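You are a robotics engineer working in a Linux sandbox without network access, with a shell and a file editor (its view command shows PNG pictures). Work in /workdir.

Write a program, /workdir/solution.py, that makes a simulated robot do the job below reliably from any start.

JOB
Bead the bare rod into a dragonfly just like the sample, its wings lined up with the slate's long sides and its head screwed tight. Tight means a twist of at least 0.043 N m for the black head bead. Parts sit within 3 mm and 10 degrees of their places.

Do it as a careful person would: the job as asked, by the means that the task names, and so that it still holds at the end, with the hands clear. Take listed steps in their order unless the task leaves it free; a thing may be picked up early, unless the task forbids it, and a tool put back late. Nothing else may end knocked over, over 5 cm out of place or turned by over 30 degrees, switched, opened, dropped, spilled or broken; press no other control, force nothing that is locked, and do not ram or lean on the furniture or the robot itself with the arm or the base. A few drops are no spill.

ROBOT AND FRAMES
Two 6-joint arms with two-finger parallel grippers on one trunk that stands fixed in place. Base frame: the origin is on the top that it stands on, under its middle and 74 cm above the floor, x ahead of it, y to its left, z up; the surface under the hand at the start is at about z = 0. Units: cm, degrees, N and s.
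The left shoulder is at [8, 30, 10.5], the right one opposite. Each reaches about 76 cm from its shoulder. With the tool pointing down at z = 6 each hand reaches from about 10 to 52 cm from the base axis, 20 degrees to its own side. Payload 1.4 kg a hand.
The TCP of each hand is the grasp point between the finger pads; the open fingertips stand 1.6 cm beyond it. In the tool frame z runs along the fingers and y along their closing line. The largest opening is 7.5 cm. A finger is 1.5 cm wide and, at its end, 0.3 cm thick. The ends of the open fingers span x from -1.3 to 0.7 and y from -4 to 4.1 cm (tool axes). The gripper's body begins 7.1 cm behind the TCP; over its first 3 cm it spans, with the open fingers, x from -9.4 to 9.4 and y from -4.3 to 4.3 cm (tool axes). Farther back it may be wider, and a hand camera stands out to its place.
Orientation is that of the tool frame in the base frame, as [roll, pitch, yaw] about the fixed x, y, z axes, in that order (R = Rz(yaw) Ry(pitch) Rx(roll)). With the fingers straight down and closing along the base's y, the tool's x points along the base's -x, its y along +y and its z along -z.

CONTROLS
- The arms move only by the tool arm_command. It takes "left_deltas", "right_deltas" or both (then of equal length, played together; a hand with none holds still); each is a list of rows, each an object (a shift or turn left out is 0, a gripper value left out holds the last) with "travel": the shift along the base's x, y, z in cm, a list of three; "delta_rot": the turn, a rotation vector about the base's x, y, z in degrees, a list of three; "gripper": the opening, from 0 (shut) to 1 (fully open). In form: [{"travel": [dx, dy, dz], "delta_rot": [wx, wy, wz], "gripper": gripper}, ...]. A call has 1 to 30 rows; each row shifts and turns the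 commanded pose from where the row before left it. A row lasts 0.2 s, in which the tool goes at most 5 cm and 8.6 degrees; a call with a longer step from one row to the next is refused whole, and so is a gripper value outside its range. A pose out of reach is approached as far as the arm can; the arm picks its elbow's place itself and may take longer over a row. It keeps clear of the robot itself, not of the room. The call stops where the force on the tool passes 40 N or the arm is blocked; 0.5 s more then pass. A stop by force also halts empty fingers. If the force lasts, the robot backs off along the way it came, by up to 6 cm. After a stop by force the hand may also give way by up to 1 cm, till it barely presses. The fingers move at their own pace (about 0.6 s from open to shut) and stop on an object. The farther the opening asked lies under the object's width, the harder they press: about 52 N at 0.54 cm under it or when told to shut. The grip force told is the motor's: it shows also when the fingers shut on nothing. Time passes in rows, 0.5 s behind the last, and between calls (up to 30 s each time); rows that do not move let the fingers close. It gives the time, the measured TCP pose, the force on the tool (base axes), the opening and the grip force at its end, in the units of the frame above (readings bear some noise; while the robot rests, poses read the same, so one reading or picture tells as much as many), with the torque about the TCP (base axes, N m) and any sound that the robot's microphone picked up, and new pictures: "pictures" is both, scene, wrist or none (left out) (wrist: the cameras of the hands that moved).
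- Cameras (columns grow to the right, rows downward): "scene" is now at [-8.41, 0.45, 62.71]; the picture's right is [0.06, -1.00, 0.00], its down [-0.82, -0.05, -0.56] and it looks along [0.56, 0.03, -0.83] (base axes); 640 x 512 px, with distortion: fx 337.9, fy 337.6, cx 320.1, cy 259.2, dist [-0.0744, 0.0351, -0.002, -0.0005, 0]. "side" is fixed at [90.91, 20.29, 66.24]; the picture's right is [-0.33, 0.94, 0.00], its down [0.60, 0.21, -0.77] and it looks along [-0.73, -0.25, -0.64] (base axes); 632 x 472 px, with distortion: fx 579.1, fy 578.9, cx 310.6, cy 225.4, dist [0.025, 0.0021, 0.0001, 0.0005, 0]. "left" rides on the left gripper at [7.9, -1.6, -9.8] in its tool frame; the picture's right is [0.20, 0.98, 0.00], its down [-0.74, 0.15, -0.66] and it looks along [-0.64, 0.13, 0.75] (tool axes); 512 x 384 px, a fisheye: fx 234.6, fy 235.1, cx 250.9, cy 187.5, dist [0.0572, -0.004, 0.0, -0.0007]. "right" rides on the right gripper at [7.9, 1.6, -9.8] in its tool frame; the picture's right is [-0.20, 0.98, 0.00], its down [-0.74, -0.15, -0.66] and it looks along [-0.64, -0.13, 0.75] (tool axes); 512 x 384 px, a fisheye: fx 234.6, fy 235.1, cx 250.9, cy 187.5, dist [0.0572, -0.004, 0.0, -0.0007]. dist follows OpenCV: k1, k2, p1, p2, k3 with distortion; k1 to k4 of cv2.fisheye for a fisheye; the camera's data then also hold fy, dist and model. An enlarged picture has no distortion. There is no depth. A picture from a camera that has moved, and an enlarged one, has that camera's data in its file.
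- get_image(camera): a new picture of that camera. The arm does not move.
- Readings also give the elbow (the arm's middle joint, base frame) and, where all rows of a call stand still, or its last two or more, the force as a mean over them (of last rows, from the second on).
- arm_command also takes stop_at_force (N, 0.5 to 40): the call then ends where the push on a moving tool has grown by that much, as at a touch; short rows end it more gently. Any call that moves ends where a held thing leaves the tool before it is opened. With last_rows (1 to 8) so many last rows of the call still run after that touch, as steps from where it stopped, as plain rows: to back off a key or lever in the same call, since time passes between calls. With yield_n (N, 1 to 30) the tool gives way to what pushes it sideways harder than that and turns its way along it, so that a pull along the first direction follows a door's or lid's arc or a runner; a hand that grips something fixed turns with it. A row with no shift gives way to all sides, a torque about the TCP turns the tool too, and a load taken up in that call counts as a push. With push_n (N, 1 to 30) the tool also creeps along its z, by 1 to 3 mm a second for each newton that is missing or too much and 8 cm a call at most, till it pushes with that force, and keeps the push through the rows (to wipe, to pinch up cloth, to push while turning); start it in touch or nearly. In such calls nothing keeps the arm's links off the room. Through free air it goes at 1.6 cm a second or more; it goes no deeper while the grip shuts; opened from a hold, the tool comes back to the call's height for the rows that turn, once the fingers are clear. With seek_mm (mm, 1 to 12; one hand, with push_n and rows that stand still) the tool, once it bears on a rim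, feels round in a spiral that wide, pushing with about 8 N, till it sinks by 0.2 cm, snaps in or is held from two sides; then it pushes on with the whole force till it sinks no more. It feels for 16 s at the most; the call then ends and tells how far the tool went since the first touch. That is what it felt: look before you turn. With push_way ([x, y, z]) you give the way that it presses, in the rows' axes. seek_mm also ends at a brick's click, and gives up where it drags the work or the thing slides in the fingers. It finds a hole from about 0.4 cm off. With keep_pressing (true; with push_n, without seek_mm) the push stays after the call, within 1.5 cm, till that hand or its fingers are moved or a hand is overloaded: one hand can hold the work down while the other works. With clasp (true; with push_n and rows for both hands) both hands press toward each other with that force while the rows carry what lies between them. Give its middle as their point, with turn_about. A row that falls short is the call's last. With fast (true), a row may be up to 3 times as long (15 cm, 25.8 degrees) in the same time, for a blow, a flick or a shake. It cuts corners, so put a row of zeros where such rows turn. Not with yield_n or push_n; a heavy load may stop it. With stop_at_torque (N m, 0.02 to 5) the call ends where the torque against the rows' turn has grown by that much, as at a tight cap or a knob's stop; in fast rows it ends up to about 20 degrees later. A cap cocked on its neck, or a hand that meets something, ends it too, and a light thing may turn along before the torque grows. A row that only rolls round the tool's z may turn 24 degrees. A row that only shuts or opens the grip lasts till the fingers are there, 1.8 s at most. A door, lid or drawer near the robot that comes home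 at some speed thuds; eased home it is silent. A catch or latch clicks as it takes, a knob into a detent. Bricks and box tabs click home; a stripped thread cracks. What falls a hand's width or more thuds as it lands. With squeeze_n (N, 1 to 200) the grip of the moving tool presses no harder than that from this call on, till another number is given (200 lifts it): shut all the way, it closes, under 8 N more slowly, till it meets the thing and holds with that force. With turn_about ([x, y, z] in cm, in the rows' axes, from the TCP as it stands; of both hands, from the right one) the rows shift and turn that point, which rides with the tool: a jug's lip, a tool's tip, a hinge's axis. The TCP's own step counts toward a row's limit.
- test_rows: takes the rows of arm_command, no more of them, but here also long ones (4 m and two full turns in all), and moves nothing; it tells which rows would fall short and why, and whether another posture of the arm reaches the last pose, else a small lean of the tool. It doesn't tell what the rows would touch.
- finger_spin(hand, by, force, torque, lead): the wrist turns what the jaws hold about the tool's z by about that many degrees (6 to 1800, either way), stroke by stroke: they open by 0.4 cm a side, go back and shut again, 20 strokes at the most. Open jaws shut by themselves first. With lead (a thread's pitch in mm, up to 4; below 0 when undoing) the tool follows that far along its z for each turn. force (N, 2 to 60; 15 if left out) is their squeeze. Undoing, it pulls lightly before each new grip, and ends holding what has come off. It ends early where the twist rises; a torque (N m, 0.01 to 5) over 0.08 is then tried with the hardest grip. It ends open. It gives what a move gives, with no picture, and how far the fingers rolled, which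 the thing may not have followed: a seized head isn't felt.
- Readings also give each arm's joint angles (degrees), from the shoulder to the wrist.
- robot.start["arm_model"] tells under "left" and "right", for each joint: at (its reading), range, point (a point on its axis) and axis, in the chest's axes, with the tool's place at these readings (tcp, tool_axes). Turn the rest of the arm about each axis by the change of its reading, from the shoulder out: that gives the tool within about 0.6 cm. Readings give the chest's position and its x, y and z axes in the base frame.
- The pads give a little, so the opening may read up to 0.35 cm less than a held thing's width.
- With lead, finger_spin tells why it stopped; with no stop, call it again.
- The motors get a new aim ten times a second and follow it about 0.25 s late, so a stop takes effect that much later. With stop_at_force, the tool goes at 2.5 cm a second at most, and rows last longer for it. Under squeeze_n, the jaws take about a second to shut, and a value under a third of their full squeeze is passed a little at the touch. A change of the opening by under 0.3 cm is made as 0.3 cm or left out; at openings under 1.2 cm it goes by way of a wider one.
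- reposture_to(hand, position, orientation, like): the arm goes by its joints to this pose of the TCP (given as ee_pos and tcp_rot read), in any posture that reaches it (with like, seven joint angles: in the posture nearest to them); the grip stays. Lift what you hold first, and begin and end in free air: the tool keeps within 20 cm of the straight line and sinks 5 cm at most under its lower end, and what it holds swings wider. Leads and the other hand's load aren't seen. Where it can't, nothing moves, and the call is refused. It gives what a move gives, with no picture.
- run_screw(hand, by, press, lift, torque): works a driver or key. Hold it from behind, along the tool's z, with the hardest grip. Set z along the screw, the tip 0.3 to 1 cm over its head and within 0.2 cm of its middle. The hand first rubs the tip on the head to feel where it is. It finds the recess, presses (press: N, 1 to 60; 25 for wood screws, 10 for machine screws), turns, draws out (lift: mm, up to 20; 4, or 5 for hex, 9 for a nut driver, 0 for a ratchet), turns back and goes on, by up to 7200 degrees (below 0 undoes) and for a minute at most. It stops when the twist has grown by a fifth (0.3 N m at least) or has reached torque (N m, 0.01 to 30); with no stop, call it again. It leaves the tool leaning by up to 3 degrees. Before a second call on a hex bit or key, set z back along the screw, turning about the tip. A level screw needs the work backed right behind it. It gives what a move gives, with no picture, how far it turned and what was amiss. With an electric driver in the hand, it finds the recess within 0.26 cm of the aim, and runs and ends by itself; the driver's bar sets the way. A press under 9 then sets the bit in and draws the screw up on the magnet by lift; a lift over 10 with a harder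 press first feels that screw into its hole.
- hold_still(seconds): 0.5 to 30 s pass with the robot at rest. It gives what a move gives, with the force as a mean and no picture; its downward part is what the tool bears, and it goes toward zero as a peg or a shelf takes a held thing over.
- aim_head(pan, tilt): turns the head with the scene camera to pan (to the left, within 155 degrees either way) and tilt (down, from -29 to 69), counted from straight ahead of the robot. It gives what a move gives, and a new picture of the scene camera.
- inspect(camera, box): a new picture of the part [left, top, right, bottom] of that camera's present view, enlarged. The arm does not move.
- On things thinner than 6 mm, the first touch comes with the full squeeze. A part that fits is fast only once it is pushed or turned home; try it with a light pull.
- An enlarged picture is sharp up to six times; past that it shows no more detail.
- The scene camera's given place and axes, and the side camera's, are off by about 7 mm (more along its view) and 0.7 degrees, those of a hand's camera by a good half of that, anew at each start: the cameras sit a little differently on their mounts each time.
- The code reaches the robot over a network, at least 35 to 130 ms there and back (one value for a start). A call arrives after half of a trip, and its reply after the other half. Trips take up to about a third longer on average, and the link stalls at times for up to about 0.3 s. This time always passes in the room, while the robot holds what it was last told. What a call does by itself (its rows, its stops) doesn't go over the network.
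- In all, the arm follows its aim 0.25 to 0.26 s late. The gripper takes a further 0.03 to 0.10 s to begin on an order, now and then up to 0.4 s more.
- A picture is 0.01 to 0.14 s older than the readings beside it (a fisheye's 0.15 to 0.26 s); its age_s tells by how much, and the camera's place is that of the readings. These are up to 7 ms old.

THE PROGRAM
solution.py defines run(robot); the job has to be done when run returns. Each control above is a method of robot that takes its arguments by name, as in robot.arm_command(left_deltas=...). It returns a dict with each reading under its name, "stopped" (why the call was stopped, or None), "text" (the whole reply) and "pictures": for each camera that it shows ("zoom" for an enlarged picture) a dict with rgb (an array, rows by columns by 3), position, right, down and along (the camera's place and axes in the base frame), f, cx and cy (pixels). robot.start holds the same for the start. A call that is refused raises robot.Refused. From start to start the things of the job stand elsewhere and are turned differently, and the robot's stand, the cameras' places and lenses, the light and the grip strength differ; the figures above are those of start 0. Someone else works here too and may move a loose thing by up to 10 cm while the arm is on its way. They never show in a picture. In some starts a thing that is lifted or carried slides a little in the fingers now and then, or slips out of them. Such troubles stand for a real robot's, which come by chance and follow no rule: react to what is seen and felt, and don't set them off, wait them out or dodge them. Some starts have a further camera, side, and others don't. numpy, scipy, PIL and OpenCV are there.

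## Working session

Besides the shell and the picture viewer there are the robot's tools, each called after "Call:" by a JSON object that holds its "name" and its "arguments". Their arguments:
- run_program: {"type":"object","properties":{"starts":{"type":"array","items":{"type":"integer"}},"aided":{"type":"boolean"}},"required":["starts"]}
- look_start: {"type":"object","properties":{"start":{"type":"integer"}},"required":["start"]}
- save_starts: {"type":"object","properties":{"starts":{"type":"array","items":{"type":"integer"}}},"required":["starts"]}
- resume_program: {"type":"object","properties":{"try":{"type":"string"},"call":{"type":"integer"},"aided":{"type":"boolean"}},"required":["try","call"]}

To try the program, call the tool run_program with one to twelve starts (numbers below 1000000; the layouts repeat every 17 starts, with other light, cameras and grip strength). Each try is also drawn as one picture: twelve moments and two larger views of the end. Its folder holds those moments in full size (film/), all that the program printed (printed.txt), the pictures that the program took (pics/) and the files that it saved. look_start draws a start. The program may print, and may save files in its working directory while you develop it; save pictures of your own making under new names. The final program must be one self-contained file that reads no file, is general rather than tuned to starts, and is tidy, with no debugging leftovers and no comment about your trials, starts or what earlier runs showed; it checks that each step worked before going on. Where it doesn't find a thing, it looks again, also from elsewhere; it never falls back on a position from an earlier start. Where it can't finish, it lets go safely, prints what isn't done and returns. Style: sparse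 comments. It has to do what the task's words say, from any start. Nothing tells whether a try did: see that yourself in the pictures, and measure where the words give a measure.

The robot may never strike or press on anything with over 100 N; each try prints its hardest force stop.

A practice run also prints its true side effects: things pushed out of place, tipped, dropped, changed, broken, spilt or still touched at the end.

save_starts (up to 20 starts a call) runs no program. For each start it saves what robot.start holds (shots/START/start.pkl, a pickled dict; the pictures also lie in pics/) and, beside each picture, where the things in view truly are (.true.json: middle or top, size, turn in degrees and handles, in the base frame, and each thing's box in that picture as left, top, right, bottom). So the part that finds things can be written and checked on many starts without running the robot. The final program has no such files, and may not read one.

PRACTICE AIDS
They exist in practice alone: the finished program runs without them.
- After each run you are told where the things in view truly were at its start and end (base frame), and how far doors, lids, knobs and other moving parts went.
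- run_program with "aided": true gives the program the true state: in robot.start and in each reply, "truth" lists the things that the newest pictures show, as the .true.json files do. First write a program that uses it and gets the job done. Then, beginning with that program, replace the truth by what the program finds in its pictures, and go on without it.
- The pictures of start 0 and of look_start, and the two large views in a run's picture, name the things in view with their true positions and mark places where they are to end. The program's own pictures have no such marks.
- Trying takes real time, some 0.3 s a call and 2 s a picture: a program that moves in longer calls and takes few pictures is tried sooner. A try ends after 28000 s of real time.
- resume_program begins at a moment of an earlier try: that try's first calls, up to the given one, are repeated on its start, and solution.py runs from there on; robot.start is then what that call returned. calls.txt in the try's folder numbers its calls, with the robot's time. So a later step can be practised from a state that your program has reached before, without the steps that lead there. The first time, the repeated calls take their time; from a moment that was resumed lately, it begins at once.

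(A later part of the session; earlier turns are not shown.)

```bash
cd /workdir; cat src/d_survey.py src/e_room.py src/f_bench.py
```

```text
# ---------------------------------------------------------------- the table as the head camera sees it


def mosaic(robot, lens, half_width, f=1550):
    """One sharp picture of the table, pieced together from enlarged ones."""
    local = lens.pose.into([[x, y, 0] for x in (1, 84) for y in (-half_width, half_width)] + [[64, 0, 21]])
    flat = local[:, :2] / local[:, 2:] * f
    low, size = flat.min(0), np.ptp(flat, axis=0).astype(int)
    canvas = np.zeros((size[1], size[0], 3), np.float32)
    columns, rows = np.ceil(size / (0.92 * lens.size)).astype(int)
    for cell in np.ndindex(columns, rows):
        middle = low + (np.array(cell) + 0.5) * size / [columns, rows]
        tile = enlarge(robot, 'scene', lens, lens.pose.out([*middle, f]), lens.size * lens.f / f)
        scale = f / tile.f
        cv2.warpAffine(tile.rgb * 255, np.c_[np.diag(scale), -low - scale * tile.centre], tuple(size), canvas,
                       borderMode=cv2.BORDER_TRANSPARENT)
    return View({'rgb': canvas, 'f': f, 'cx': -low[0], 'cy': -low[1]}, lens.pose)


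@dataclass(eq=False)
class Part:
    shape: Shape
    pose: Pose  # z runs through the hole, x along the wings
    score: float = 1.0


def rectangles(view, z, size):
    """Level poses of the patches of that size, at height z, that are cooler in colour than what lies around."""
    step, corner = 0.2, np.array([-4, -46, z])
    grid = corner + np.dstack(np.meshgrid(*[np.arange(0, 92, step)] * 2, 0))
    plan = sample(cv2.blur(view.likeness(FELT), (5, 5)), view.pixels(grid))
    plan = cv2.morphologyEx(plan, cv2.MORPH_CLOSE, np.ones((5, 5)))
    plan = cv2.morphologyEx(plan, cv2.MORPH_OPEN, cv2.getStructuringElement(cv2.MORPH_ELLIPSE, (11, 11)))
    fits, found = [], []
    for threshold in np.arange(*np.percentile(plan, [5, 100]), 0.02):
        for contour in cv2.findContours(np.uint8(plan > threshold), cv2.RETR_EXTERNAL, cv2.CHAIN_APPROX_SIMPLE)[0]:
            middle, sides, yaw = cv2.minAreaRect(contour)
            misfit = norm(np.sort(sides)[::-1] * step / size[:2] - 1)
            misfit += 0.5 * (1 - cv2.contourArea(contour) / (np.prod(sides) + 1))
            fits.append((misfit, Pose(corner + np.r_[middle, 0] * step, turn(Z * (yaw + 90 * (sides[1] > sides[0]))))))
    for misfit, pose in sorted(fits, key=lambda fit: fit[0]):
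        if misfit < 0.5 and all(norm(pose.p - other.p) > 0.9 * size[1] for other in found):
            found.append(pose)
    return found


def level(pose, z):
    return Pose(np.array([*pose.p[:2], z]), turn(Z * wrap(bearing(pose.R[:, 0]), 180)))


def find_board(view):
    """The board's pose. Since the board lies level, this also sets the camera's height and slant right."""
    for guess in rectangles(view, BOARD_SIZE[2], np.ptp(FELT.points, axis=0)):
        rough, _ = refine(view, FELT, guess, guess, 2, 2, slack=0.6)
        board, score = refine(view, FELT, rough, guess, 2, 2, slack=0.2)
        if score > 0.15:
            slant = turn_between(board.R[:, 2], Z)
            board = board.turned(slant, view.pose.p)
            view.pose = view.pose.turned(slant, view.pose.p).shifted(Z * (BOARD_SIZE[2] - board.p[2]))
            return level(board, BOARD_SIZE[2])
    return None


def find_slates(view, board):
    """Poses of the tops of the bare stand and of the sample's, which bears a label."""
    found = []
    for guess in rectangles(view, SLATE_TOP - SLATE_SIZE[2] / 2, SLATE_SIZE + 0.8):
        pose = level(guess, SLATE_TOP)
        for slack in (0.6, 0.25):
            pose, score = refine(view, SLATE, pose, pose, 0.05, 1, slack=slack)
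            pose = level(Pose(view.on_level(view.pixels(pose.p), SLATE_TOP), pose.R), SLATE_TOP)
        face = np.dstack(np.meshgrid(np.linspace(-4, 4, 17), [-3, -2.5, -2, 2, 2.5, 3], 0))
        values = sample(view.hsv[..., 2], view.pixels(pose.out(face)))
        if score > 0.25 and floor_under(board, pose.p):
            found.append((np.percentile(values, 85) / (np.percentile(values, 25) + 0.01), pose))
    return [pose for _, pose in sorted(found[:2], key=lambda f: f[0])]


def past_edges(board, point):
    """How far the point lies beyond the board's ends and beyond its sides."""
    return np.abs(board.into(point))[..., :2] - BOARD_SIZE[:2] / 2


def floor_under(board, point):
    return BOARD_SIZE[2] * (past_edges(board, point).max(-1) < 0.4)


def beside_board(board, part):
    """Where a bead on the table seems to reach into the board, shifts it clear."""
    past = past_edges(board, part.pose.p)
    if 0.4 <= past.max() < part.shape.radius + 0.1:
        outward = board.R[:, past.argmax()] * np.sign(board.into(part.pose.p)[past.argmax()])
        part.pose = part.pose.shifted(outward * (part.shape.radius + 0.1 - past.max()))
    return part


def stacked(slate, shapes):
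    """The parts as they sit on a slate's rod."""
    tops = np.cumsum([s.height for s in shapes])
    return [Part(s, slate.shifted(Z * (top - s.height / 2))) for s, top in zip(shapes, tops)]


def blobs(view, shape, free):
    """Pixels that may be the middle of such a bead."""
    scale = view.f[0] / view.pose.p[2] * 0.8
    fit = view.likeness(shape)
    if shape.colour in ('dark', 'pale'):
        value = np.log(view.hsv[..., 2] + 0.1)
        filled = cv2.morphologyEx(value, cv2.MORPH_CLOSE, np.ones((int(0.8 * scale),) * 2))
        near, far = (cv2.blur(filled, (int(k * shape.radius * scale),) * 2) for k in (1.3, 4))
        hole = cv2.blur(filled - value, (int(0.4 * scale),) * 2)
        peaks = (far - near if shape is HEAD else (near - far) * hole) * cv2.blur(fit, (int(scale),) * 2) * free
        least = 0.05 if shape is HEAD else 0.02
    else:
        mask = (fit > (0.62 if 15 < shape.colour[0] < 60 else 0.3)) * free
        peaks, least = cv2.GaussianBlur(mask.astype(np.float32), (0, 0), 0.5 * scale), 0.1
    rows, columns = np.nonzero((peaks > least) & (peaks == cv2.dilate(peaks, np.ones((int(2.2 * scale),) * 2))))
    return np.c_[columns, rows][np.argsort(-peaks[rows, columns])]


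def find_parts(view, board, fixed, shapes):
    """Loose parts in the view; the silhouettes of the fixed ones are left out."""
    free = np.zeros(view.rgb.shape[:2], np.uint8)
    ground = view.on_level(np.dstack(np.meshgrid(*[np.arange(0, n, 4) for n in view.size])), 0)
    free |= cv2.resize(np.all(np.abs(ground[..., :2] - [43, 0]) < [40, 45], axis=2).astype(np.uint8), tuple(view.size))
    for part in fixed:
        for solid in (part.shape, *part.shape.blades):
            points = part.pose.out(solid.points)
            if view.pose.into(points)[:, 2].min() > 3:
                hull = cv2.convexHull(view.pixels(points).astype(np.int32))
                cv2.fillConvexPoly(free, hull, 0)
                cv2.polylines(free, [hull], True, 0, int(0.5 * view.scale_at(part.pose.p)) + 1)
    found = []
    for shape in shapes:
        for pixel in blobs(view, shape, free)[:25 if shape is HEAD else 8]:
            rest = 1.9 if shape.blades else shape.height / 2
            middle = view.on_level(pixel, floor_under(board, view.on_level(pixel, rest + 0.8)) + rest)
            near = view.around(middle, 8 if shape.blades else 3)
            if shape.blades:
                pose, score = locate(near, shape, Pose(middle, np.eye(3)), 0.5, 0.3, 2)
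                pose, blades = wing_direction(near, shape, pose)
                score = 0.5 * score + 0.3 * hole_contrast(near, shape, pose) + blades
            elif shape is HEAD and near.around(middle, 1.2).likeness(SHAPES['gold']).max() < 0.35:
                continue
            else:
                pose, score = identify(near, shape, Pose(middle, np.eye(3)), 0.6, 0.2, 2)
            found.append(beside_board(board, Part(shape, at_rest(pose), score)))
    return distinct(found)


def distinct(parts):
    kept = []
    for part in sorted(parts, key=lambda p: -p.score):
        single = part.shape is HEAD or part.shape.blades
        if part.score > 0.3 and all(norm(part.pose.p - k.pose.p) > 1.2 and not (single and k.shape is part.shape) for k in kept):
            kept.append(part)
    return kept


def find_pegs(view, board, parts):
    """The empty pins and posts that stand on the felt."""
    step, half = 0.1, FELT.points.max(0) - 1
    grid = board.out(np.dstack(np.meshgrid(np.arange(-half[0], half[0], step), np.arange(-half[1], half[1], step), 0.3)))
    plan = sample(view.likeness(FELT), view.pixels(grid))
    _, _, boxes, middles = cv2.connectedComponentsWithStats(np.uint8(plan < np.median(plan) - 0.2))
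    pegs = []
    for box, middle in zip(boxes[1:], middles[1:].astype(int)):
        shape, spot = PIN if box[2:4].min() * step < 0.8 else POST, grid[middle[1], middle[0]]
        spot = view.on_level(view.pixels(spot), BOARD_SIZE[2] + shape.height / 2)
        if box[4] > 3 and box[2:4].max() * step < 3.5 and all(norm((p.pose.p - spot)[:2]) > 0.9 for p in parts):
            pegs.append(Part(shape, Pose(spot, np.eye(3))))
    return pegs


def read_stack(view, slate):
    """The parts on a slate's rod from the foot up to the head, or None where they aren't clear."""
    ring = np.array([heading(bearing(view.pose.p - slate.p) + a) for a in np.linspace(-55, 55, 11)])
    notches, readings = round((ROD_LENGTH - THREAD_LENGTH) / 0.2), []
    for shift in np.arange(-0.3, 1, 0.15):
        best = {0: []}
        for notch in range(notches):
            for shape in [s for s in SHAPES.values() if s is not HEAD and notch in best]:
                heights = shift + 0.2 * notch + shape.height * np.linspace(0.15, 0.7, 5)
                colour = sample(view.likeness(shape), view.pixels(slate.p + shape.radius * ring + heights[:, None, None] * Z))
                stack = best[notch] + [(shape, np.minimum(colour / (0.95 if shape.colour == 'pale' else 0.4), 1).mean())]
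                top = notch + round(shape.height / 0.2)
                best[top] = max(stack, best.get(top, stack), key=stack_fit)
        readings.append(best[notches])
    stack = max(readings, key=stack_fit)
    return [shape for shape, _ in stack] + [HEAD] if min(fit for _, fit in stack) > 0.3 else None


def stack_fit(stack):
    return sum(shape.height * fit - 0.05 for shape, fit in stack)
# ---------------------------------------------------------------- keeping clear of things

FINGER_BALLS = np.array([(x, 0, z, r) for z, r in ((1.45, 0.16), (0.95, 0.24), (0.3, 0.35), (-0.7, 0.52), (-2.1, 0.78), (-4, 1.1))
                         for x in np.linspace(0.7 - r, 1.18 * z - 2.4 + 1.5 * r, 3)])
HAND_BALLS = np.array([(x, y, -7.5, 2.2) for x in (-1.3, -4.4, -7.5) for y in (-2.2, 0, 2.2)]
                      + [(-4.4, 0, z, 3.2) for z in (-11.5, -14.5, -17.5, -20.5)]
                      + [(-8, 0, -16.6, 2.6), (1, 0, -12.5, 1), (3.5, 0, -12, 1), (6, 0, -11.5, 1)])
LINK_RADIUS = 4.0
ARM_GAP = 1.8  # the room that the robot itself wants between its arms
TABLE = Part(Shape('table', block([300, 300, 20]), None), Pose(-10 * Z, np.eye(3)))
FIXTURES = [Part(Shape('trunk', lathe([(6, 0), (6, 75)]), None), Pose(0 * Z, np.eye(3))),
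            *(Part(Shape('wall', block([300, 20, 200]), None), Pose(side * 55 * Y, np.eye(3))) for side in (1, -1))]


def finger_balls(opening):
    return np.vstack([FINGER_BALLS + np.outer(side * (opening / 2 + FINGER_BALLS[:, 3]), [0, 1, 0, 0]) for side in (1, -1)])


def body(arm, q, opening, load=None):
    """Middles and radii of balls that cover the arm in each posture; those of the fingers come first."""
    balls = [finger_balls(opening), HAND_BALLS, [(8.9, -1.8 * arm.side, -11, 1.7)]]
    if load:
        spots = [0 * Z] + [blade.points.mean(0) * k for blade in load.shape.blades for k in (0.5, 1, 1.55)]
        balls.append(np.c_[load.pose.out(spots), np.full(len(spots), 1.1)])
    balls = np.vstack(balls)
    p, R, joints, axes = arm.chain.forward(q)
    shoulder, elbow, wrist = joints.transpose(1, 0, 2)[1:4]
    crook = elbow + 0.15 * (wrist - elbow) + 0.2 * np.cross(wrist - elbow, axes[:, 2])
    links = np.concatenate([np.linspace(shoulder, elbow, 7, axis=1)[:, 1:], np.linspace(crook, wrist, 6, axis=1)], 1)
    middles = np.concatenate([p[:, None] + balls[:, :3] @ R.transpose(0, 2, 1), links], 1)
    return middles, np.r_[balls[:, 3], np.full(links.shape[1], LINK_RADIUS)]


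def distance_to(parts, points, cap=9.0):
    """From each point to the nearest of the parts."""
    flat = np.reshape(points, (-1, 3))
    nearest = np.full(len(flat), cap)
    for part in parts:
        for solid in (part.shape, *part.shape.blades):
            low, high = solid.points.min(0), solid.points.max(0)
            rounding = solid.radius if solid is part.shape and len(solid.points) > 8 else 0
            corners = part.pose.out(block(high - low) + (high + low) / 2)
            near = np.flatnonzero(flat[:, 2] < corners[:, 2].max() + cap)
            near = near[np.abs(flat[near, 1] - corners[:, 1].mean()) < np.ptp(corners[:, 1]) / 2 + cap]
            x, y, z = (np.abs(part.pose.into(flat[near]) - (high + low) / 2) - (high - low) / 2).T
            aside = outside(x + rounding, y + rounding) - rounding
            nearest[near] = np.minimum(nearest[near], outside(aside, z))
    return nearest.reshape(np.shape(points)[:-1])


def outside(a, b):
    return np.hypot(np.maximum(a, 0), np.maximum(b, 0)) + np.minimum(np.maximum(a, b), 0)


def clearance(arm, q, opening, parts, load=None, other=None):
    """The room around the arm in each posture; other is a second arm with its posture."""
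    middles, radii = body(arm, q, opening, load)
    room = (distance_to(parts, middles) - radii).min(1)
    if other:
        theirs, their_radii = body(*other, other[0].width)
        gaps = cdist(middles.reshape(-1, 3), theirs[0]) - their_radii - ARM_GAP
        room = np.minimum(room, (gaps.min(1).reshape(len(room), -1) - radii).min(1))
    return room


def find_path(arm, goal, room_at, margin, rng):
    """Postures that lead to the goal with the margin kept, except close to both ends."""
    ends = np.array([arm.q, goal])
    end_room, vias = np.minimum(room_at(ends), margin) - 0.15, []
    for q in ends:
        pose = arm.chain.pose(q)
        back = unit((arm.chain.base - pose.p) * [1, 1, 0])
        vias += [pose.shifted(Z * up + back * out) for up in (0.5, 5, 10, 16, 23) for out in (0, 5, 12)]
    for share, reach, z, tilt in rng.uniform([-0.3, 22, 10, 30], [1.3, 58, 34, 70], (60, 4)):
        way = np.interp(share, [-0.3, 1.3], np.sort([bearing(arm.chain.pose(q).p - arm.chain.base) for q in ends]) + [-20, 20])
        vias.append(Pose(arm.chain.base * [1, 1, 0] + reach * heading(way) + Z * z, attitude(way, tilt)))
    vias = arm.chain.solve(vias)[0]
    nodes = np.vstack([ends, vias[room_at(vias) > min(margin, end_room.min() + 0.5)]])
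    places = arm.chain.forward(nodes)[0]
    lengths = cdist(places, places) + 0.2 * cdist(nodes, nodes) + 3
    checked = set()
    for _ in range(250):
        _, came_from = dijkstra(lengths, indices=1, return_predecessors=True)
        if came_from[0] < 0:
            break
        path = [0]
        while path[-1] != 1:
            path.append(came_from[path[-1]])
        for a, b in sorted(set(zip(path, path[1:])) - checked):
            q = np.linspace(nodes[a], nodes[b], int(lengths[a, b] / 1.5))
            needed = np.minimum(margin, (end_room + 0.12 * cdist(arm.chain.forward(q)[0], places[:2])).min(1))
            if np.any(room_at(q) < needed):
                lengths[a, b] = lengths[b, a] = 0
                break
            checked.add((a, b))
        else:
            return nodes[path[1:]]
    return None
# ---------------------------------------------------------------- both arms at the table


def full_name(shape):
    return 'black head bead' if shape is HEAD else f'{shape.name} {"wings" if shape.blades else "bead"}'


class Bench:
    """Knows where things are, and moves the arms among them."""

    def __init__(self, robot):
        self.robot, self.rng = robot, np.random.default_rng(0)
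        self.arms = [Arm(robot, 'left'), Arm(robot, 'right')]
        self.lens = self.board = self.stand = self.sample = None
        self.order, self.done, self.parts, self.pegs = [], 0, [], []
        self.drift = np.zeros(3)

    def other(self, arm):
        return self.arms[arm is self.arms[0]]

    def tip(self, arm):
        return self.stand.p + Z * ROD_LENGTH + arm.rod_offset

    def floors(self):
        return [TABLE, Part(BOARD, self.board)]

    def stands(self, count=None):
        """Both slates with their rods, and what is on them once count parts are threaded."""
        things = stacked(self.sample, self.order or [SHAPES['white']] * 14)
        things += stacked(self.stand, self.order[:self.done if count is None else count])
        for slate in (self.stand, self.sample):
            things += [Part(SLATE, slate), Part(rod_shape(ROD_LENGTH), slate.shifted(Z * ROD_LENGTH))]
        return things

    def things(self, but=None, count=None):
        return FIXTURES + self.stands(count) + self.pegs + [part for part in self.parts if part is not but]

    def travel(self, arm, goal, opening=None, make_way=True):
        other, things = self.other(arm), self.floors() + self.things()

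        def room_at(q):
            return clearance(arm, q, max(arm.width, opening or 0), things, arm.load, (other, other.q))

        blocked = make_way and clearance(arm, goal, arm.width, [], arm.load, (other, other.q))[0] < 2.5
        for margin in () if blocked else (3, 2) if make_way else (3, 2, 1):
            path = find_path(arm, goal, room_at, margin, self.rng)
            if path is not None:
                arm.watching = False
                arm.follow(path, 2.5 if arm.load else 3.5, opening=opening)
                return
        if not make_way:
            raise Setback(f'the {arm.name} arm has no free way')
        self.park(other)
        self.travel(arm, goal, opening, make_way=False)

    def park(self, arm):
        goal = arm.chain.solve([Pose(arm.chain.base + [16, 3 * arm.side, 18], attitude(10 * arm.side, 50))])[0][0]
        if self.stand is None:
            arm.follow([goal])
        elif np.abs(goal - arm.q).max() > 4:
            self.travel(arm, goal, make_way=False)

    def survey(self):
        """Finds everything anew with the head camera."""
        for arm in sorted(self.arms, key=lambda a: -a.tool.p[2]):
            self.park(arm)
        for pan, tilt in ((0, 56), (14, 52), (-14, 60)):
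            lens = View(self.robot.aim_head(pan=pan, tilt=tilt)['pictures']['scene'])
            lens.pose = lens.pose.shifted(self.drift)
            view = mosaic(self.robot, lens, 31)
            board = find_board(view)
            slates = find_slates(view, board) if board else []
            if len(slates) == 2:
                break
        else:
            raise Setback('the board with its two slates was not found')
        lens.pose = view.pose
        self.lens, self.board, (self.stand, self.sample) = lens, board, slates
        self.order = self.order or read_stack(view, self.sample) or self.read_sample_by_hand()
        self.parts = find_parts(view, board, self.stands(), SHAPES.values())
        self.pegs = find_pegs(view, board, self.parts)

    def move_to_see(self, point, skip=0):
        """Brings a hand's camera to a free place that faces the point, and gives that arm."""
        options = []
        for arm in self.arms:
            ways = [(arm.bearing_of(point) + swing, tilt, distance)
                    for swing in (0, -25, 25) for tilt in (15, 25, 5) for distance in (22, 28)]
            poses = [Pose(point, attitude(way, tilt)) @ Pose(distance * unit([0.2, 0, -1]), np.eye(3)) for way, tilt, distance in ways]
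            q, ok = arm.solve([pose.shifted(-pose.R @ arm.mount.p) for pose in poses])
            ok &= clearance(arm, q, FULL_OPENING, self.floors() + self.things()) > 2.5
            options += [(k + abs(arm.distance_of(point) - 45), arm, q[k]) for k in np.flatnonzero(ok)]
        if len(options) <= skip:
            return None
        _, arm, goal = sorted(options, key=lambda option: option[0])[skip]
        self.travel(arm, goal, FULL_OPENING)
        return arm

    def read_sample_by_hand(self):
        middle = self.sample.p + Z * ROD_LENGTH / 3
        for skip in (0, 6, 12):
            arm = self.move_to_see(middle, skip)
            if arm:
                view = arm.look(middle, 1.6)
                slate, _ = locate(view, SLATE, self.sample, 2.5, 1, 3)
                view.pose = self.sample @ slate.inverse() @ view.pose
                order = read_stack(view, self.sample)
                if order:
                    return order
        raise Setback('the sample could not be read')

    def search_by_hand(self, shape):
        """Looks where the head camera doesn't see: behind the stands first, then all over the table."""
        spots = [slate.p * [1, 1, 0] + k * unit((slate.p - self.lens.pose.p) * [1, 1, 0])
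                 for k in (13, 7) for slate in (self.sample, self.stand)]
        spots += [np.array([x, y, 0.]) for x in (30, 48, 66, 14) for y in (-36, -18, 0, 18, 36)]
        for spot in spots:
            arm = self.move_to_see(spot)
            if arm:
                found = find_parts(arm.look(spot, 2), self.board, self.stands(), rivals(shape))
                found = [part for part in found if part.shape is shape and part.score > 0.55
                         and distance_to(self.things(), part.pose.p) > 0.3]
                if found:
                    self.parts += found[:1]
                    return
        raise Setback(f'no {full_name(shape)} was found')
```

```bash
cd /workdir; cat src/g_grasp.py src/h_thread.py src/j_run.py
```

```text
# ---------------------------------------------------------------- picking parts up and setting them down

GRIP_POINT = np.array([0.25, 0, 1.28])
TILTS = (-32, -22, -10, 0, 12, 22, 28, 35, 40, 44, 47, 50)
SQUEEZE = 12


@dataclass
class Grasp:
    cost: float
    arm: Arm
    part: Part
    pose: Pose
    opening: float
    hover: np.ndarray


def hover_over(arm, pose):
    return pose.shifted(3.5 * Z - 1.5 * heading(arm.bearing_of(pose.p)))


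def lowest_point(part):
    return min(part.pose.out(solid.points)[:, 2].min() for solid in (part.shape, *part.shape.blades))


def lowest_finger(pose, opening):
    balls = finger_balls(opening)
    return np.min(pose.out(balls[:, :3])[:, 2] - balls[:, 3])


def way_up(shape, R):
    """A part's axes in the tool's frame; a plain bead may as well count as upside down."""
    if shape is HEAD or shape.blades or R[:, 2] @ attitude(0, 10)[2] > 0:
        return R
    return R * [1, -1, -1]


def handling_cost(arm, shape, R, slate):
    """How awkward a part is that has these axes in the tool's frame. Under 6 it can be threaded as it is."""
    x, y, z = up = way_up(shape, R)[:, 2]
    tilt, askew = np.degrees(np.arctan2(-x, -z)), np.degrees(np.arcsin(min(1, abs(y))))
    least = np.interp(arm.distance_of(slate.p), [40, 49, 58], [27, 37, 49])  # what the wrist needs over the rod
    if askew < 10 and least < tilt < 58:
        swing = abs(wrap(bearing(slate.R[:, 0]) - arm.bearing_of(slate.p), 180)) if shape.blades else 0
        return ((tilt - max(38, least + 5)) / 13) ** 2 + min(2.5, (swing / 35) ** 2)
    return 7 + min(angle(up, attitude(0, t)[2]) for t in (-30, -10, 10, 30, 48)) / 8


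def plan_grasps(bench, arm, part, attitudes, count):
    shape, axis, plans = part.shape, part.pose.R[:, 2], []
    bottom = part.pose.out(shape.points)[:, 2].min()
    for R in attitudes:
        askew, slope = abs(angle(R[:, 1], axis) - 90), abs(angle(R[:, 1], Z) - 90)
        askew = min(askew, 90 - askew if shape.height > shape.radius else 90)
        if askew > slope + 21 or (shape.blades and abs(R[:, 1] @ part.pose.R[:, 0]) > 0.2):
            continue
        cost = slope / 4 + askew / 5 + (wrap(bearing(-R[:, 0] + R[:, 2]) - arm.bearing_of(part.pose.p)) / 50) ** 2
        cost += handling_cost(arm, shape, R.T @ part.pose.R, bench.stand) + 6 * max(0, R[2, 0] + 0.4)
        cost += (arm.bearing_of(part.pose.p) / 60) ** 2
        for spare, extra in ((1.7, 0), (0.8, 1.5)) if slope < 5 else ((1.0, 0),):
            pose, opening = Pose(part.pose.p - R @ GRIP_POINT, R), 2 * shape.radius + spare
            rise = bottom + (0.28 if slope < 5 else 0.05) - lowest_finger(pose, opening)
            plans.append((cost + extra, pose.shifted(Z * max(0, rise)), opening))
    if not plans:
        return []
    costs, poses, openings = map(np.array, zip(*plans))
    q, ok = arm.solve([*poses, *(hover_over(arm, pose) for pose in poses)])
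    q, floors, things, grasps = q.reshape(2, -1, 6), bench.floors(), bench.things(part, count), []
    for opening in set(openings[ok.reshape(2, -1).all(0)]):
        chosen = np.flatnonzero(ok.reshape(2, -1).all(0) & (openings == opening))
        middles, radii = body(arm, q[:, chosen].reshape(-1, 6), opening)
        to_floor, to_things = ((distance_to(some, middles) - radii).reshape(2, len(chosen), -1).min(0) for some in (floors, things))
        lever = norm(middles[0] - poses[chosen[0]].out(CORNER), axis=1)
        spare = np.minimum(to_things / np.interp(lever, [1, 20], [0.25, 1.3]),
                           np.where((lever < 4) & (to_floor > -0.05), 9, to_floor / 0.7)).min(1)
        total = costs[chosen] + 4 * np.maximum(0, 2 - spare) ** 2 + 0.1 * np.maximum(0, 8 - arm.slack(q[0, chosen])) ** 2
        grasps += [Grasp(cost, arm, part, poses[k], opening, q[1, k]) for cost, k, s in zip(total, chosen, spare) if s > -0.3]
    return grasps


def choose_grasp(bench, part, whim=0.0, count=None):
    """The easiest grasp; one with the jaws aslant only where no level one reaches."""
    line = bearing(part.pose.R[:, 0 if part.shape.blades else 2])
    grasps = []
    for arm in bench.arms:
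        ways = [way for way in line + np.arange(0, 360, 10) if abs(wrap(way - arm.bearing_of(part.pose.p))) < 110]
        grasps += plan_grasps(bench, arm, part, [attitude(way, tilt) for way in ways for tilt in TILTS], count)
    for arm in bench.arms:
        if 60 < arm.distance_of(part.pose.p) < 78 and all(grasp.cost > 9 for grasp in grasps):
            rolled = [attitude(arm.bearing_of(part.pose.p) + swing, tilt, side * roll) for swing in range(-30, 31, 10)
                      for tilt in range(47, 70, 3) for roll in range(10, 61, 10) for side in (1, -1)]
            grasps += plan_grasps(bench, arm, part, rolled, count)
    return min(grasps, key=lambda grasp: grasp.cost + whim * bench.rng.normal(), default=None)


def examine(arm, part):
    """The part's pose as the hovering hand sees it."""
    shape = part.shape
    view = arm.look(part.pose.p, 3)
    pose, score = locate(view, shape, part.pose, 2.5, 1.2, 5)
    if score > 0.15:
        close = arm.look(pose.p)
        if shape.blades:
            pose, score = locate(close, shape, Pose(pose.p, part.pose.R), 0.5, 1, 5)
            pose, _ = wing_direction(view, shape, pose, np.arange(-40, 41.))
        else:
            fits = {rival: identify(close, rival, Pose(pose.p, part.pose.R), 0.5, 0.7, 5) for rival in rivals(shape)}
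            pose, score = fits[shape]
            score *= score > max(fit[1] for fit in fits.values()) - 0.1
    if score < 0.3:
        raise Setback(f'the {full_name(shape)} is not where it was')
    return pose


def close_in(arm, shape, thing, wanted):
    """Brings the jaws round a thing, to the tool pose wanted about its middle. Gives its pose as last seen."""
    for height in (0.8, 0, 0):
        goal = wanted.shifted(thing.p + Z * height)
        if norm(goal.p - arm.tool.p) > 1.3:
            arm.glide(goal)
        arm.settle(goal, 0.3 if height else 0.2, 0.4 if height else 0.14, 3)
        view = arm.look(thing.p)
        seen, score = locate(view, shape, thing, 0.8, 0.3, 3, arm.cover(arm.tool.into(thing.p), view.pose.p))
        if score > 0.25:
            thing = Pose(seen.p, thing.R)
        miss = wanted.shifted(thing.p).out(CORNER) - arm.tool.out(CORNER)
        if not height and norm(miss[:2]) < 0.3 and abs(miss[2]) < 0.17:
            break
    return thing


def pick(bench, grasp):
    """Takes the part. False where a close look shows it lying otherwise than thought."""
    arm, part, shape = grasp.arm, grasp.part, grasp.part.shape
    bench.travel(arm, grasp.hover, grasp.opening)
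    thing = examine(arm, part)
    if not (shape is HEAD or shape.blades) and thing.R[:, 2] @ part.pose.R[:, 2] < 0:
        thing = Pose(thing.p, thing.R * [1, -1, -1])
    if max(angle(thing.R.T, part.pose.R.T)[[0, 2] if shape.blades else [2]]) > 20:
        part.pose = at_rest(Pose(part.pose.p, thing.R))
        if not shape.blades:
            part.pose = part.pose.shifted(Z * (floor_under(bench.board, part.pose.p) - lowest_point(part)))
        return False
    if not shape.blades and max(angle(part.pose.R[:, 2], Z), angle(thing.R[:, 2], Z)) < 9:
        local = arm.tool.inverse() @ thing
        arm.learn_vertical(thing.R[:, 2], 2)
        thing = arm.tool @ local
    thing, wanted = at_rest(thing), grasp.pose.shifted(-part.pose.p)
    if shape.blades:
        wanted = wanted.turned(turn(Z * wrap(bearing(thing.R[:, 0]) - bearing(part.pose.R[:, 0]))), 0 * Z)
    thing = close_in(arm, shape, thing, wanted)
    held = arm.tool.inverse() @ thing
    arm.grip(0, SQUEEZE)
    bench.parts.remove(part)
    arm.load = Part(shape, Pose(held.p * [1, 0, 1], way_up(shape, held.R)))
    arm.glide(arm.tool.shifted(Z * 1.5), 0.7)
    arm.glide(hover_over(arm, arm.tool))
    look_at_load(arm)
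    return True


def look_at_load(arm):
    """Checks that the part is still held, and whether it has slid or turned."""
    shape = arm.load.shape
    if arm.width < 0.6:
        arm.load = None
        raise Setback(f'the {full_name(shape)} is not in the fingers')
    guess = arm.tool @ arm.load.pose
    view = arm.look(guess.p, 4.5 if shape.blades else 6)
    seen, score = locate(view, shape.whole, guess, 0.8, 0.2, 4 if shape.blades else 6, arm.cover(arm.load.pose.p, view.pose.p))
    if score > 0.25:
        R = seen.R if shape.blades or angle(seen.R[:, 2], guess.R[:, 2]) > 12 else guess.R
        arm.load.pose = arm.tool.inverse() @ Pose(seen.p, R)


def free_spots(bench, arm, shape):
    spots = np.dstack(np.meshgrid(np.arange(14, 60, 2.), np.arange(-30, 31, 2.), 0)).reshape(-1, 3)
    spots[:, 2] = floor_under(bench.board, spots)
    room = np.minimum(distance_to(bench.things(), spots + Z),
                      np.abs(outside(*past_edges(bench.board, spots).T)))
    wanted = 7 if shape.blades else 4.5
    cost = 3 * np.maximum(0, wanted - room) + np.abs(arm.distance_of(spots) - 33) / 5 + np.abs(spots[:, 1]) / 15
    return spots[np.argsort(cost + bench.rng.random(len(cost)))[:8]]


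def set_down(bench, arm):
    """Puts the load on a free spot near by, as upright as the hand can turn it."""
    load, plans = arm.load, []
    for rank, spot in enumerate(free_spots(bench, arm, load.shape)):
        for swing in range(-90, 91, 30):
            for tilt in TILTS:
                R = attitude(arm.bearing_of(spot) + swing, tilt)
                pose = Pose(spot - R @ load.pose.p, R)
                low = min(lowest_point(Part(load.shape, pose @ load.pose)), lowest_finger(pose, arm.width))
                cost = angle(R @ load.pose.R[:, 2], Z) / 4 + (swing / 50) ** 2 + rank / 5
                plans.append((cost, pose.shifted(Z * (spot[2] - low))))
    costs, poses = zip(*plans)
    q, ok = arm.solve([*poses, *(pose.shifted(3 * Z) for pose in poses)])
    ok &= (clearance(arm, q, 4, bench.things(), load) > 1.5) & (clearance(arm, q, 4, bench.floors()) > -0.01)
    costs = np.where(ok.reshape(2, -1).all(0), costs, np.inf)
    best = costs.argmin()
    if not np.isfinite(costs[best]):
        raise Setback(f'there is no free spot for the {full_name(load.shape)}')
    bench.travel(arm, q[len(poses) + best])
    look_at_load(arm)
    arm.glide(poses[best].shifted(0.7 * Z), 0.8)
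    touch_down(arm, 2.5)
    arm.sink(-0.1)
    pose = poses[best] @ load.pose
    if angle(pose.R[:, 2], Z) < 35:
        pose = pose.turned(turn_between(pose.R[:, 2], Z), pose.p)
    bench.parts.append(Part(load.shape, at_rest(pose)))
    let_go(arm)


def touch_down(arm, depth):
    """Lowers the hand by the shoulder, in small steps, until something bears it."""
    top, boost = arm.tool.p[2], 0
    while top - arm.tool.p[2] < depth and boost < 0.5:
        before = arm.tool.p[2]
        arm.sink(0.4, boost)
        boost += 0.3 * (before - arm.tool.p[2] < 0.15)
    return boost > 0.5


def let_go(arm):
    arm.load = None
    arm.grip(arm.width + 1.6, SQUEEZE)
    arm.glide(arm.tool.shifted(3.5 * Z))
# ---------------------------------------------------------------- threading


def watch(bench, arm, way):
    """Brings the arm's camera level with the rod's tip, looking about that way."""
    tip = bench.stand.p + Z * ROD_LENGTH
    poses = [Pose(tip - distance * heading(azimuth) + 2.5 * Z, attitude(azimuth, tilt))
             for azimuth in way - arm.side * np.array([0, 10, 20, -10, 30, 45])
             for distance in (14, 12, 17) for tilt in (45, 52, 60, 70)]
    q, ok = arm.solve(poses)
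    room = np.where(ok, clearance(arm, q, FULL_OPENING, bench.floors() + bench.things()), -9)
    if room.max() < 1.5:
        raise Setback(f'the {arm.name} hand has no place to watch the rod from')
    best = np.minimum(room, 3).argmax()
    if norm(arm.tool.p - poses[best].p) > 2 or arm.width < 7:
        bench.travel(arm, q[best], FULL_OPENING)


def free_rod(bench):
    return rod_shape(min(3.5, ROD_LENGTH - sum(shape.height for shape in bench.order[:bench.done])))


def find_tip(bench, arm):
    """Where little of the rod is bare, the top bead leads to it."""
    rod, tip, reach = free_rod(bench), bench.tip(arm), 3
    view = arm.look(tip - Z, 3)
    beads = [part for part in stacked(bench.stand.shifted(arm.rod_offset), bench.order[:bench.done]) if not part.shape.blades]
    if rod.height < 3:
        bead = max(beads[-2:], key=lambda part: part.shape.radius)
        seen, score = locate(view, bead.shape, bead.pose, reach, 0.7, 3)
        tip, reach = tip + seen.p - bead.pose.p, 0.3
    else:
        seen, score = locate(view, rod, Pose(tip, np.eye(3)), reach, 0.3, 4)
        tip = seen.p
    if score < 0.25:
        raise Setback('the rod is not where it was')
    arm.rod_offset += tip - bench.tip(arm)


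def mouth_of(load):
    return load.pose.out([0, 0, -load.shape.height / 2])


def over_rod(bench, arm, yaw, gap):
    """The tool's pose that holds the load upright, turned to yaw, that far over the tip."""
    return Pose(bench.tip(arm) + Z * (gap + arm.load.shape.height / 2), turn(Z * yaw)) @ arm.load.pose.inverse()


def choose_yaw(bench, arm):
    """How to turn the load over the rod, and the posture for it; None where the arm can't."""
    shape, yaws = arm.load.shape, np.arange(0, 360, 2.)
    poses = [over_rod(bench, arm, yaw, 2.5) for yaw in yaws]
    q, ok = arm.solve(poses)
    swings = wrap(np.array([bearing(pose.R[:, 2]) for pose in poses]) - arm.bearing_of(bench.stand.p))
    costs = np.abs(swings - 12 * (1 if shape is HEAD else arm.side)) / 10
    if shape.blades:
        costs += np.abs(wrap(yaws - bearing(bench.stand.R[:, 0]), 180))
    room = clearance(arm, q, 4, bench.things())
    slack = np.minimum(q - arm.chain.low, arm.chain.high - q).min(1)
    best = (costs + 20 * np.maximum(0, 2 - room) + 3 * np.maximum(0, 2 - slack) + 1000 * ~ok).argmin()
    return (yaws[best], q[best]) if ok[best] and room[best] > 0.8 else None


def see_load(arm, seer, view, shift=0):
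    """The mouth of the arm's load in the seer's view, or None."""
    load = arm.load
    guess = (arm.tool @ load.pose).shifted(seer.rod_offset - arm.rod_offset + shift)
    seen, score = locate(view, load.shape, guess, 0.5 if seer is arm else 1.3, 0.15, 3, arm.cover(load.pose.p, view.pose.p))
    return mouth_of(Part(load.shape, seen)) if score > 0.2 else None


def measure_gap(bench, arm):
    """From the rod's tip to the mouth of the load, as both hands' cameras see it."""
    rod, rows, offsets = free_rod(bench), [], []
    for seer in (arm, bench.other(arm)):
        view = seer.look(bench.tip(seer) + 0.5 * Z, 5 if seer is arm else 6)
        tip, score = locate(view, rod, Pose(bench.tip(seer), np.eye(3)), min(1, rod.height / 1.5), 0.3, 4)
        shift = (tip.p - bench.tip(seer)) * (seer is not arm)
        mouth = see_load(arm, seer, view, shift) if score > 0.2 else None
        if mouth is None:
            return None
        sight = unit(tip.p - view.pose.p)
        rows.append(np.eye(3) - np.outer(sight, sight))
        offsets.append(rows[-1] @ (mouth - tip.p))
        seer.rod_offset += shift
    gap = np.linalg.lstsq(np.vstack(rows), np.concatenate(offsets), rcond=None)[0]
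    arm.rod_offset += arm.tool.out(mouth_of(arm.load)) - gap - bench.tip(arm)
    return gap


def slide_on(bench, arm, gap):
    """Lowers the load over the tip, and tells whether the other hand sees it well down."""
    watcher = bench.other(arm)
    depth, enough = (0.3, -0.05) if arm.load.shape is HEAD else (0.8, 0.45)
    for boost in (0, 0.2):
        arm.sink(gap + depth, boost)
        mouth = see_load(arm, watcher, watcher.look(bench.tip(watcher)))
        gap = (arm.tool.out(mouth_of(arm.load)) - bench.tip(arm) if mouth is None else mouth - bench.tip(watcher))[2]
        if gap < -enough:
            return True
    arm.sink(gap - 1)
    return False


def thread(bench, arm, yaw, posture):
    """Sets the load on the rod's tip."""
    watcher, way = bench.other(arm), bearing(arm.chain.pose(posture).R[:, 2]) + 58 * arm.side
    if clearance(arm, posture, arm.width, [], arm.load, (watcher, watcher.q))[0] < 3:
        watch(bench, watcher, way)
    bench.travel(arm, posture)
    watch(bench, watcher, way)
    if np.abs(arm.q - posture).max() > 5:
        bench.travel(arm, posture, make_way=False)
    gap = None
    for attempt in range(14):
        if gap is None:
            look_at_load(arm)
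            for seer in (watcher, arm):
                find_tip(bench, seer)
            arm.glide(over_rod(bench, arm, yaw, 1.1))
        gap = measure_gap(bench, arm)
        if gap is None:
            continue
        mouth = mouth_of(arm.load)
        slant = arm.jacobian(arm.tool.out(mouth))[:3, 1]
        slant /= slant[2]
        if norm(gap - slant * (gap[2] + 0.15)) > 0.1 + 0.007 * attempt or gap[2] > 0.7:
            arm.settle(over_rod(bench, arm, yaw, -0.15).shifted(0.55 * slant), 0.06, 0.17, 2.5, 6, mouth)
        elif slide_on(bench, arm, gap[2]):
            return
        else:
            gap = None
    raise Setback(f'the {full_name(arm.load.shape)} could not be lined up with the rod')


def is_threaded(bench, arm):
    """Whether the arm's camera shows the next part in its place on the rod."""
    part = stacked(bench.stand.shifted(arm.rod_offset), bench.order)[bench.done]
    seen, score = locate(arm.look(part.pose.p, 5), part.shape, part.pose, 1.2, 0.5, 3)
    return score > 0.25 and abs(seen.p[2] - part.pose.p[2]) < 0.8
# ---------------------------------------------------------------- the job


def fetch(bench, shape, whim):
    """Picks such a part up, and gives the arm that holds it."""
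    if not any(part.shape is shape for part in bench.parts):
        bench.search_by_hand(shape)
    for _ in range(4):
        parts = sorted((part for part in bench.parts if part.shape is shape), key=lambda part: -part.score)
        grasps = [choose_grasp(bench, part, whim) for part in parts[:bench.order[bench.done:].count(shape)]]
        if not any(grasps):
            raise Setback(f'the {full_name(shape)} is out of reach')
        grasp = max(filter(None, grasps), key=lambda g: g.cost)
        if pick(bench, grasp):
            return grasp.arm
    raise Setback(f'it is not clear how the {full_name(shape)} lies')


def add_part(bench, whim):
    shape = bench.order[bench.done]
    for _ in range(5):
        arm = fetch(bench, shape, whim)
        watcher = bench.other(arm)
        if handling_cost(arm, shape, arm.load.pose.R, bench.stand) < 6:
            choice = choose_yaw(bench, arm)
            if choice:
                break
        set_down(bench, arm)
    else:
        raise Setback(f'the {full_name(shape)} could not be stood up')
    thread(bench, arm, *choice)
    if shape is HEAD:
        screw_on(bench, arm)
    else:
        let_go(arm)
        if not is_threaded(bench, watcher):
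            raise Setback(f'the {full_name(shape)} did not go on the rod')
    bench.done += 1


def agree_on_rod(bench):
    """Shifts the head camera's findings to where both hands see the rod."""
    for arm in bench.arms:
        watch(bench, arm, arm.bearing_of(bench.stand.p) + 14 * arm.side)
        find_tip(bench, arm)
    shift = np.mean([arm.rod_offset for arm in bench.arms], 0) * [1, 1, 0]
    bench.drift += shift
    bench.board, bench.stand, bench.sample = (pose.shifted(shift) for pose in (bench.board, bench.stand, bench.sample))
    for thing in (bench.lens, *bench.parts, *bench.pegs):
        thing.pose = thing.pose.shifted(shift)
    for arm in bench.arms:
        arm.rod_offset -= shift


def free_hands(bench):
    for arm in bench.arms:
        if arm.load and arm.width > 0.6:
            set_down(bench, arm)
        arm.load = None


def run(robot):
    bench = Bench(robot)
    for arm in bench.arms:
        arm.calibrate()
    failures = []
    while len(failures) < 8 and failures.count(bench.done) < 4:
        try:
            free_hands(bench)
            bench.survey()
            if not bench.drift.any():
                agree_on_rod(bench)
            while bench.done < len(bench.order):
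                add_part(bench, 0.5 * failures.count(bench.done))
            break
        except Setback as setback:
            print(f'Setback: {setback}.')
            failures.append(bench.done)
    for arm in bench.arms:
        bench.park(arm)
```

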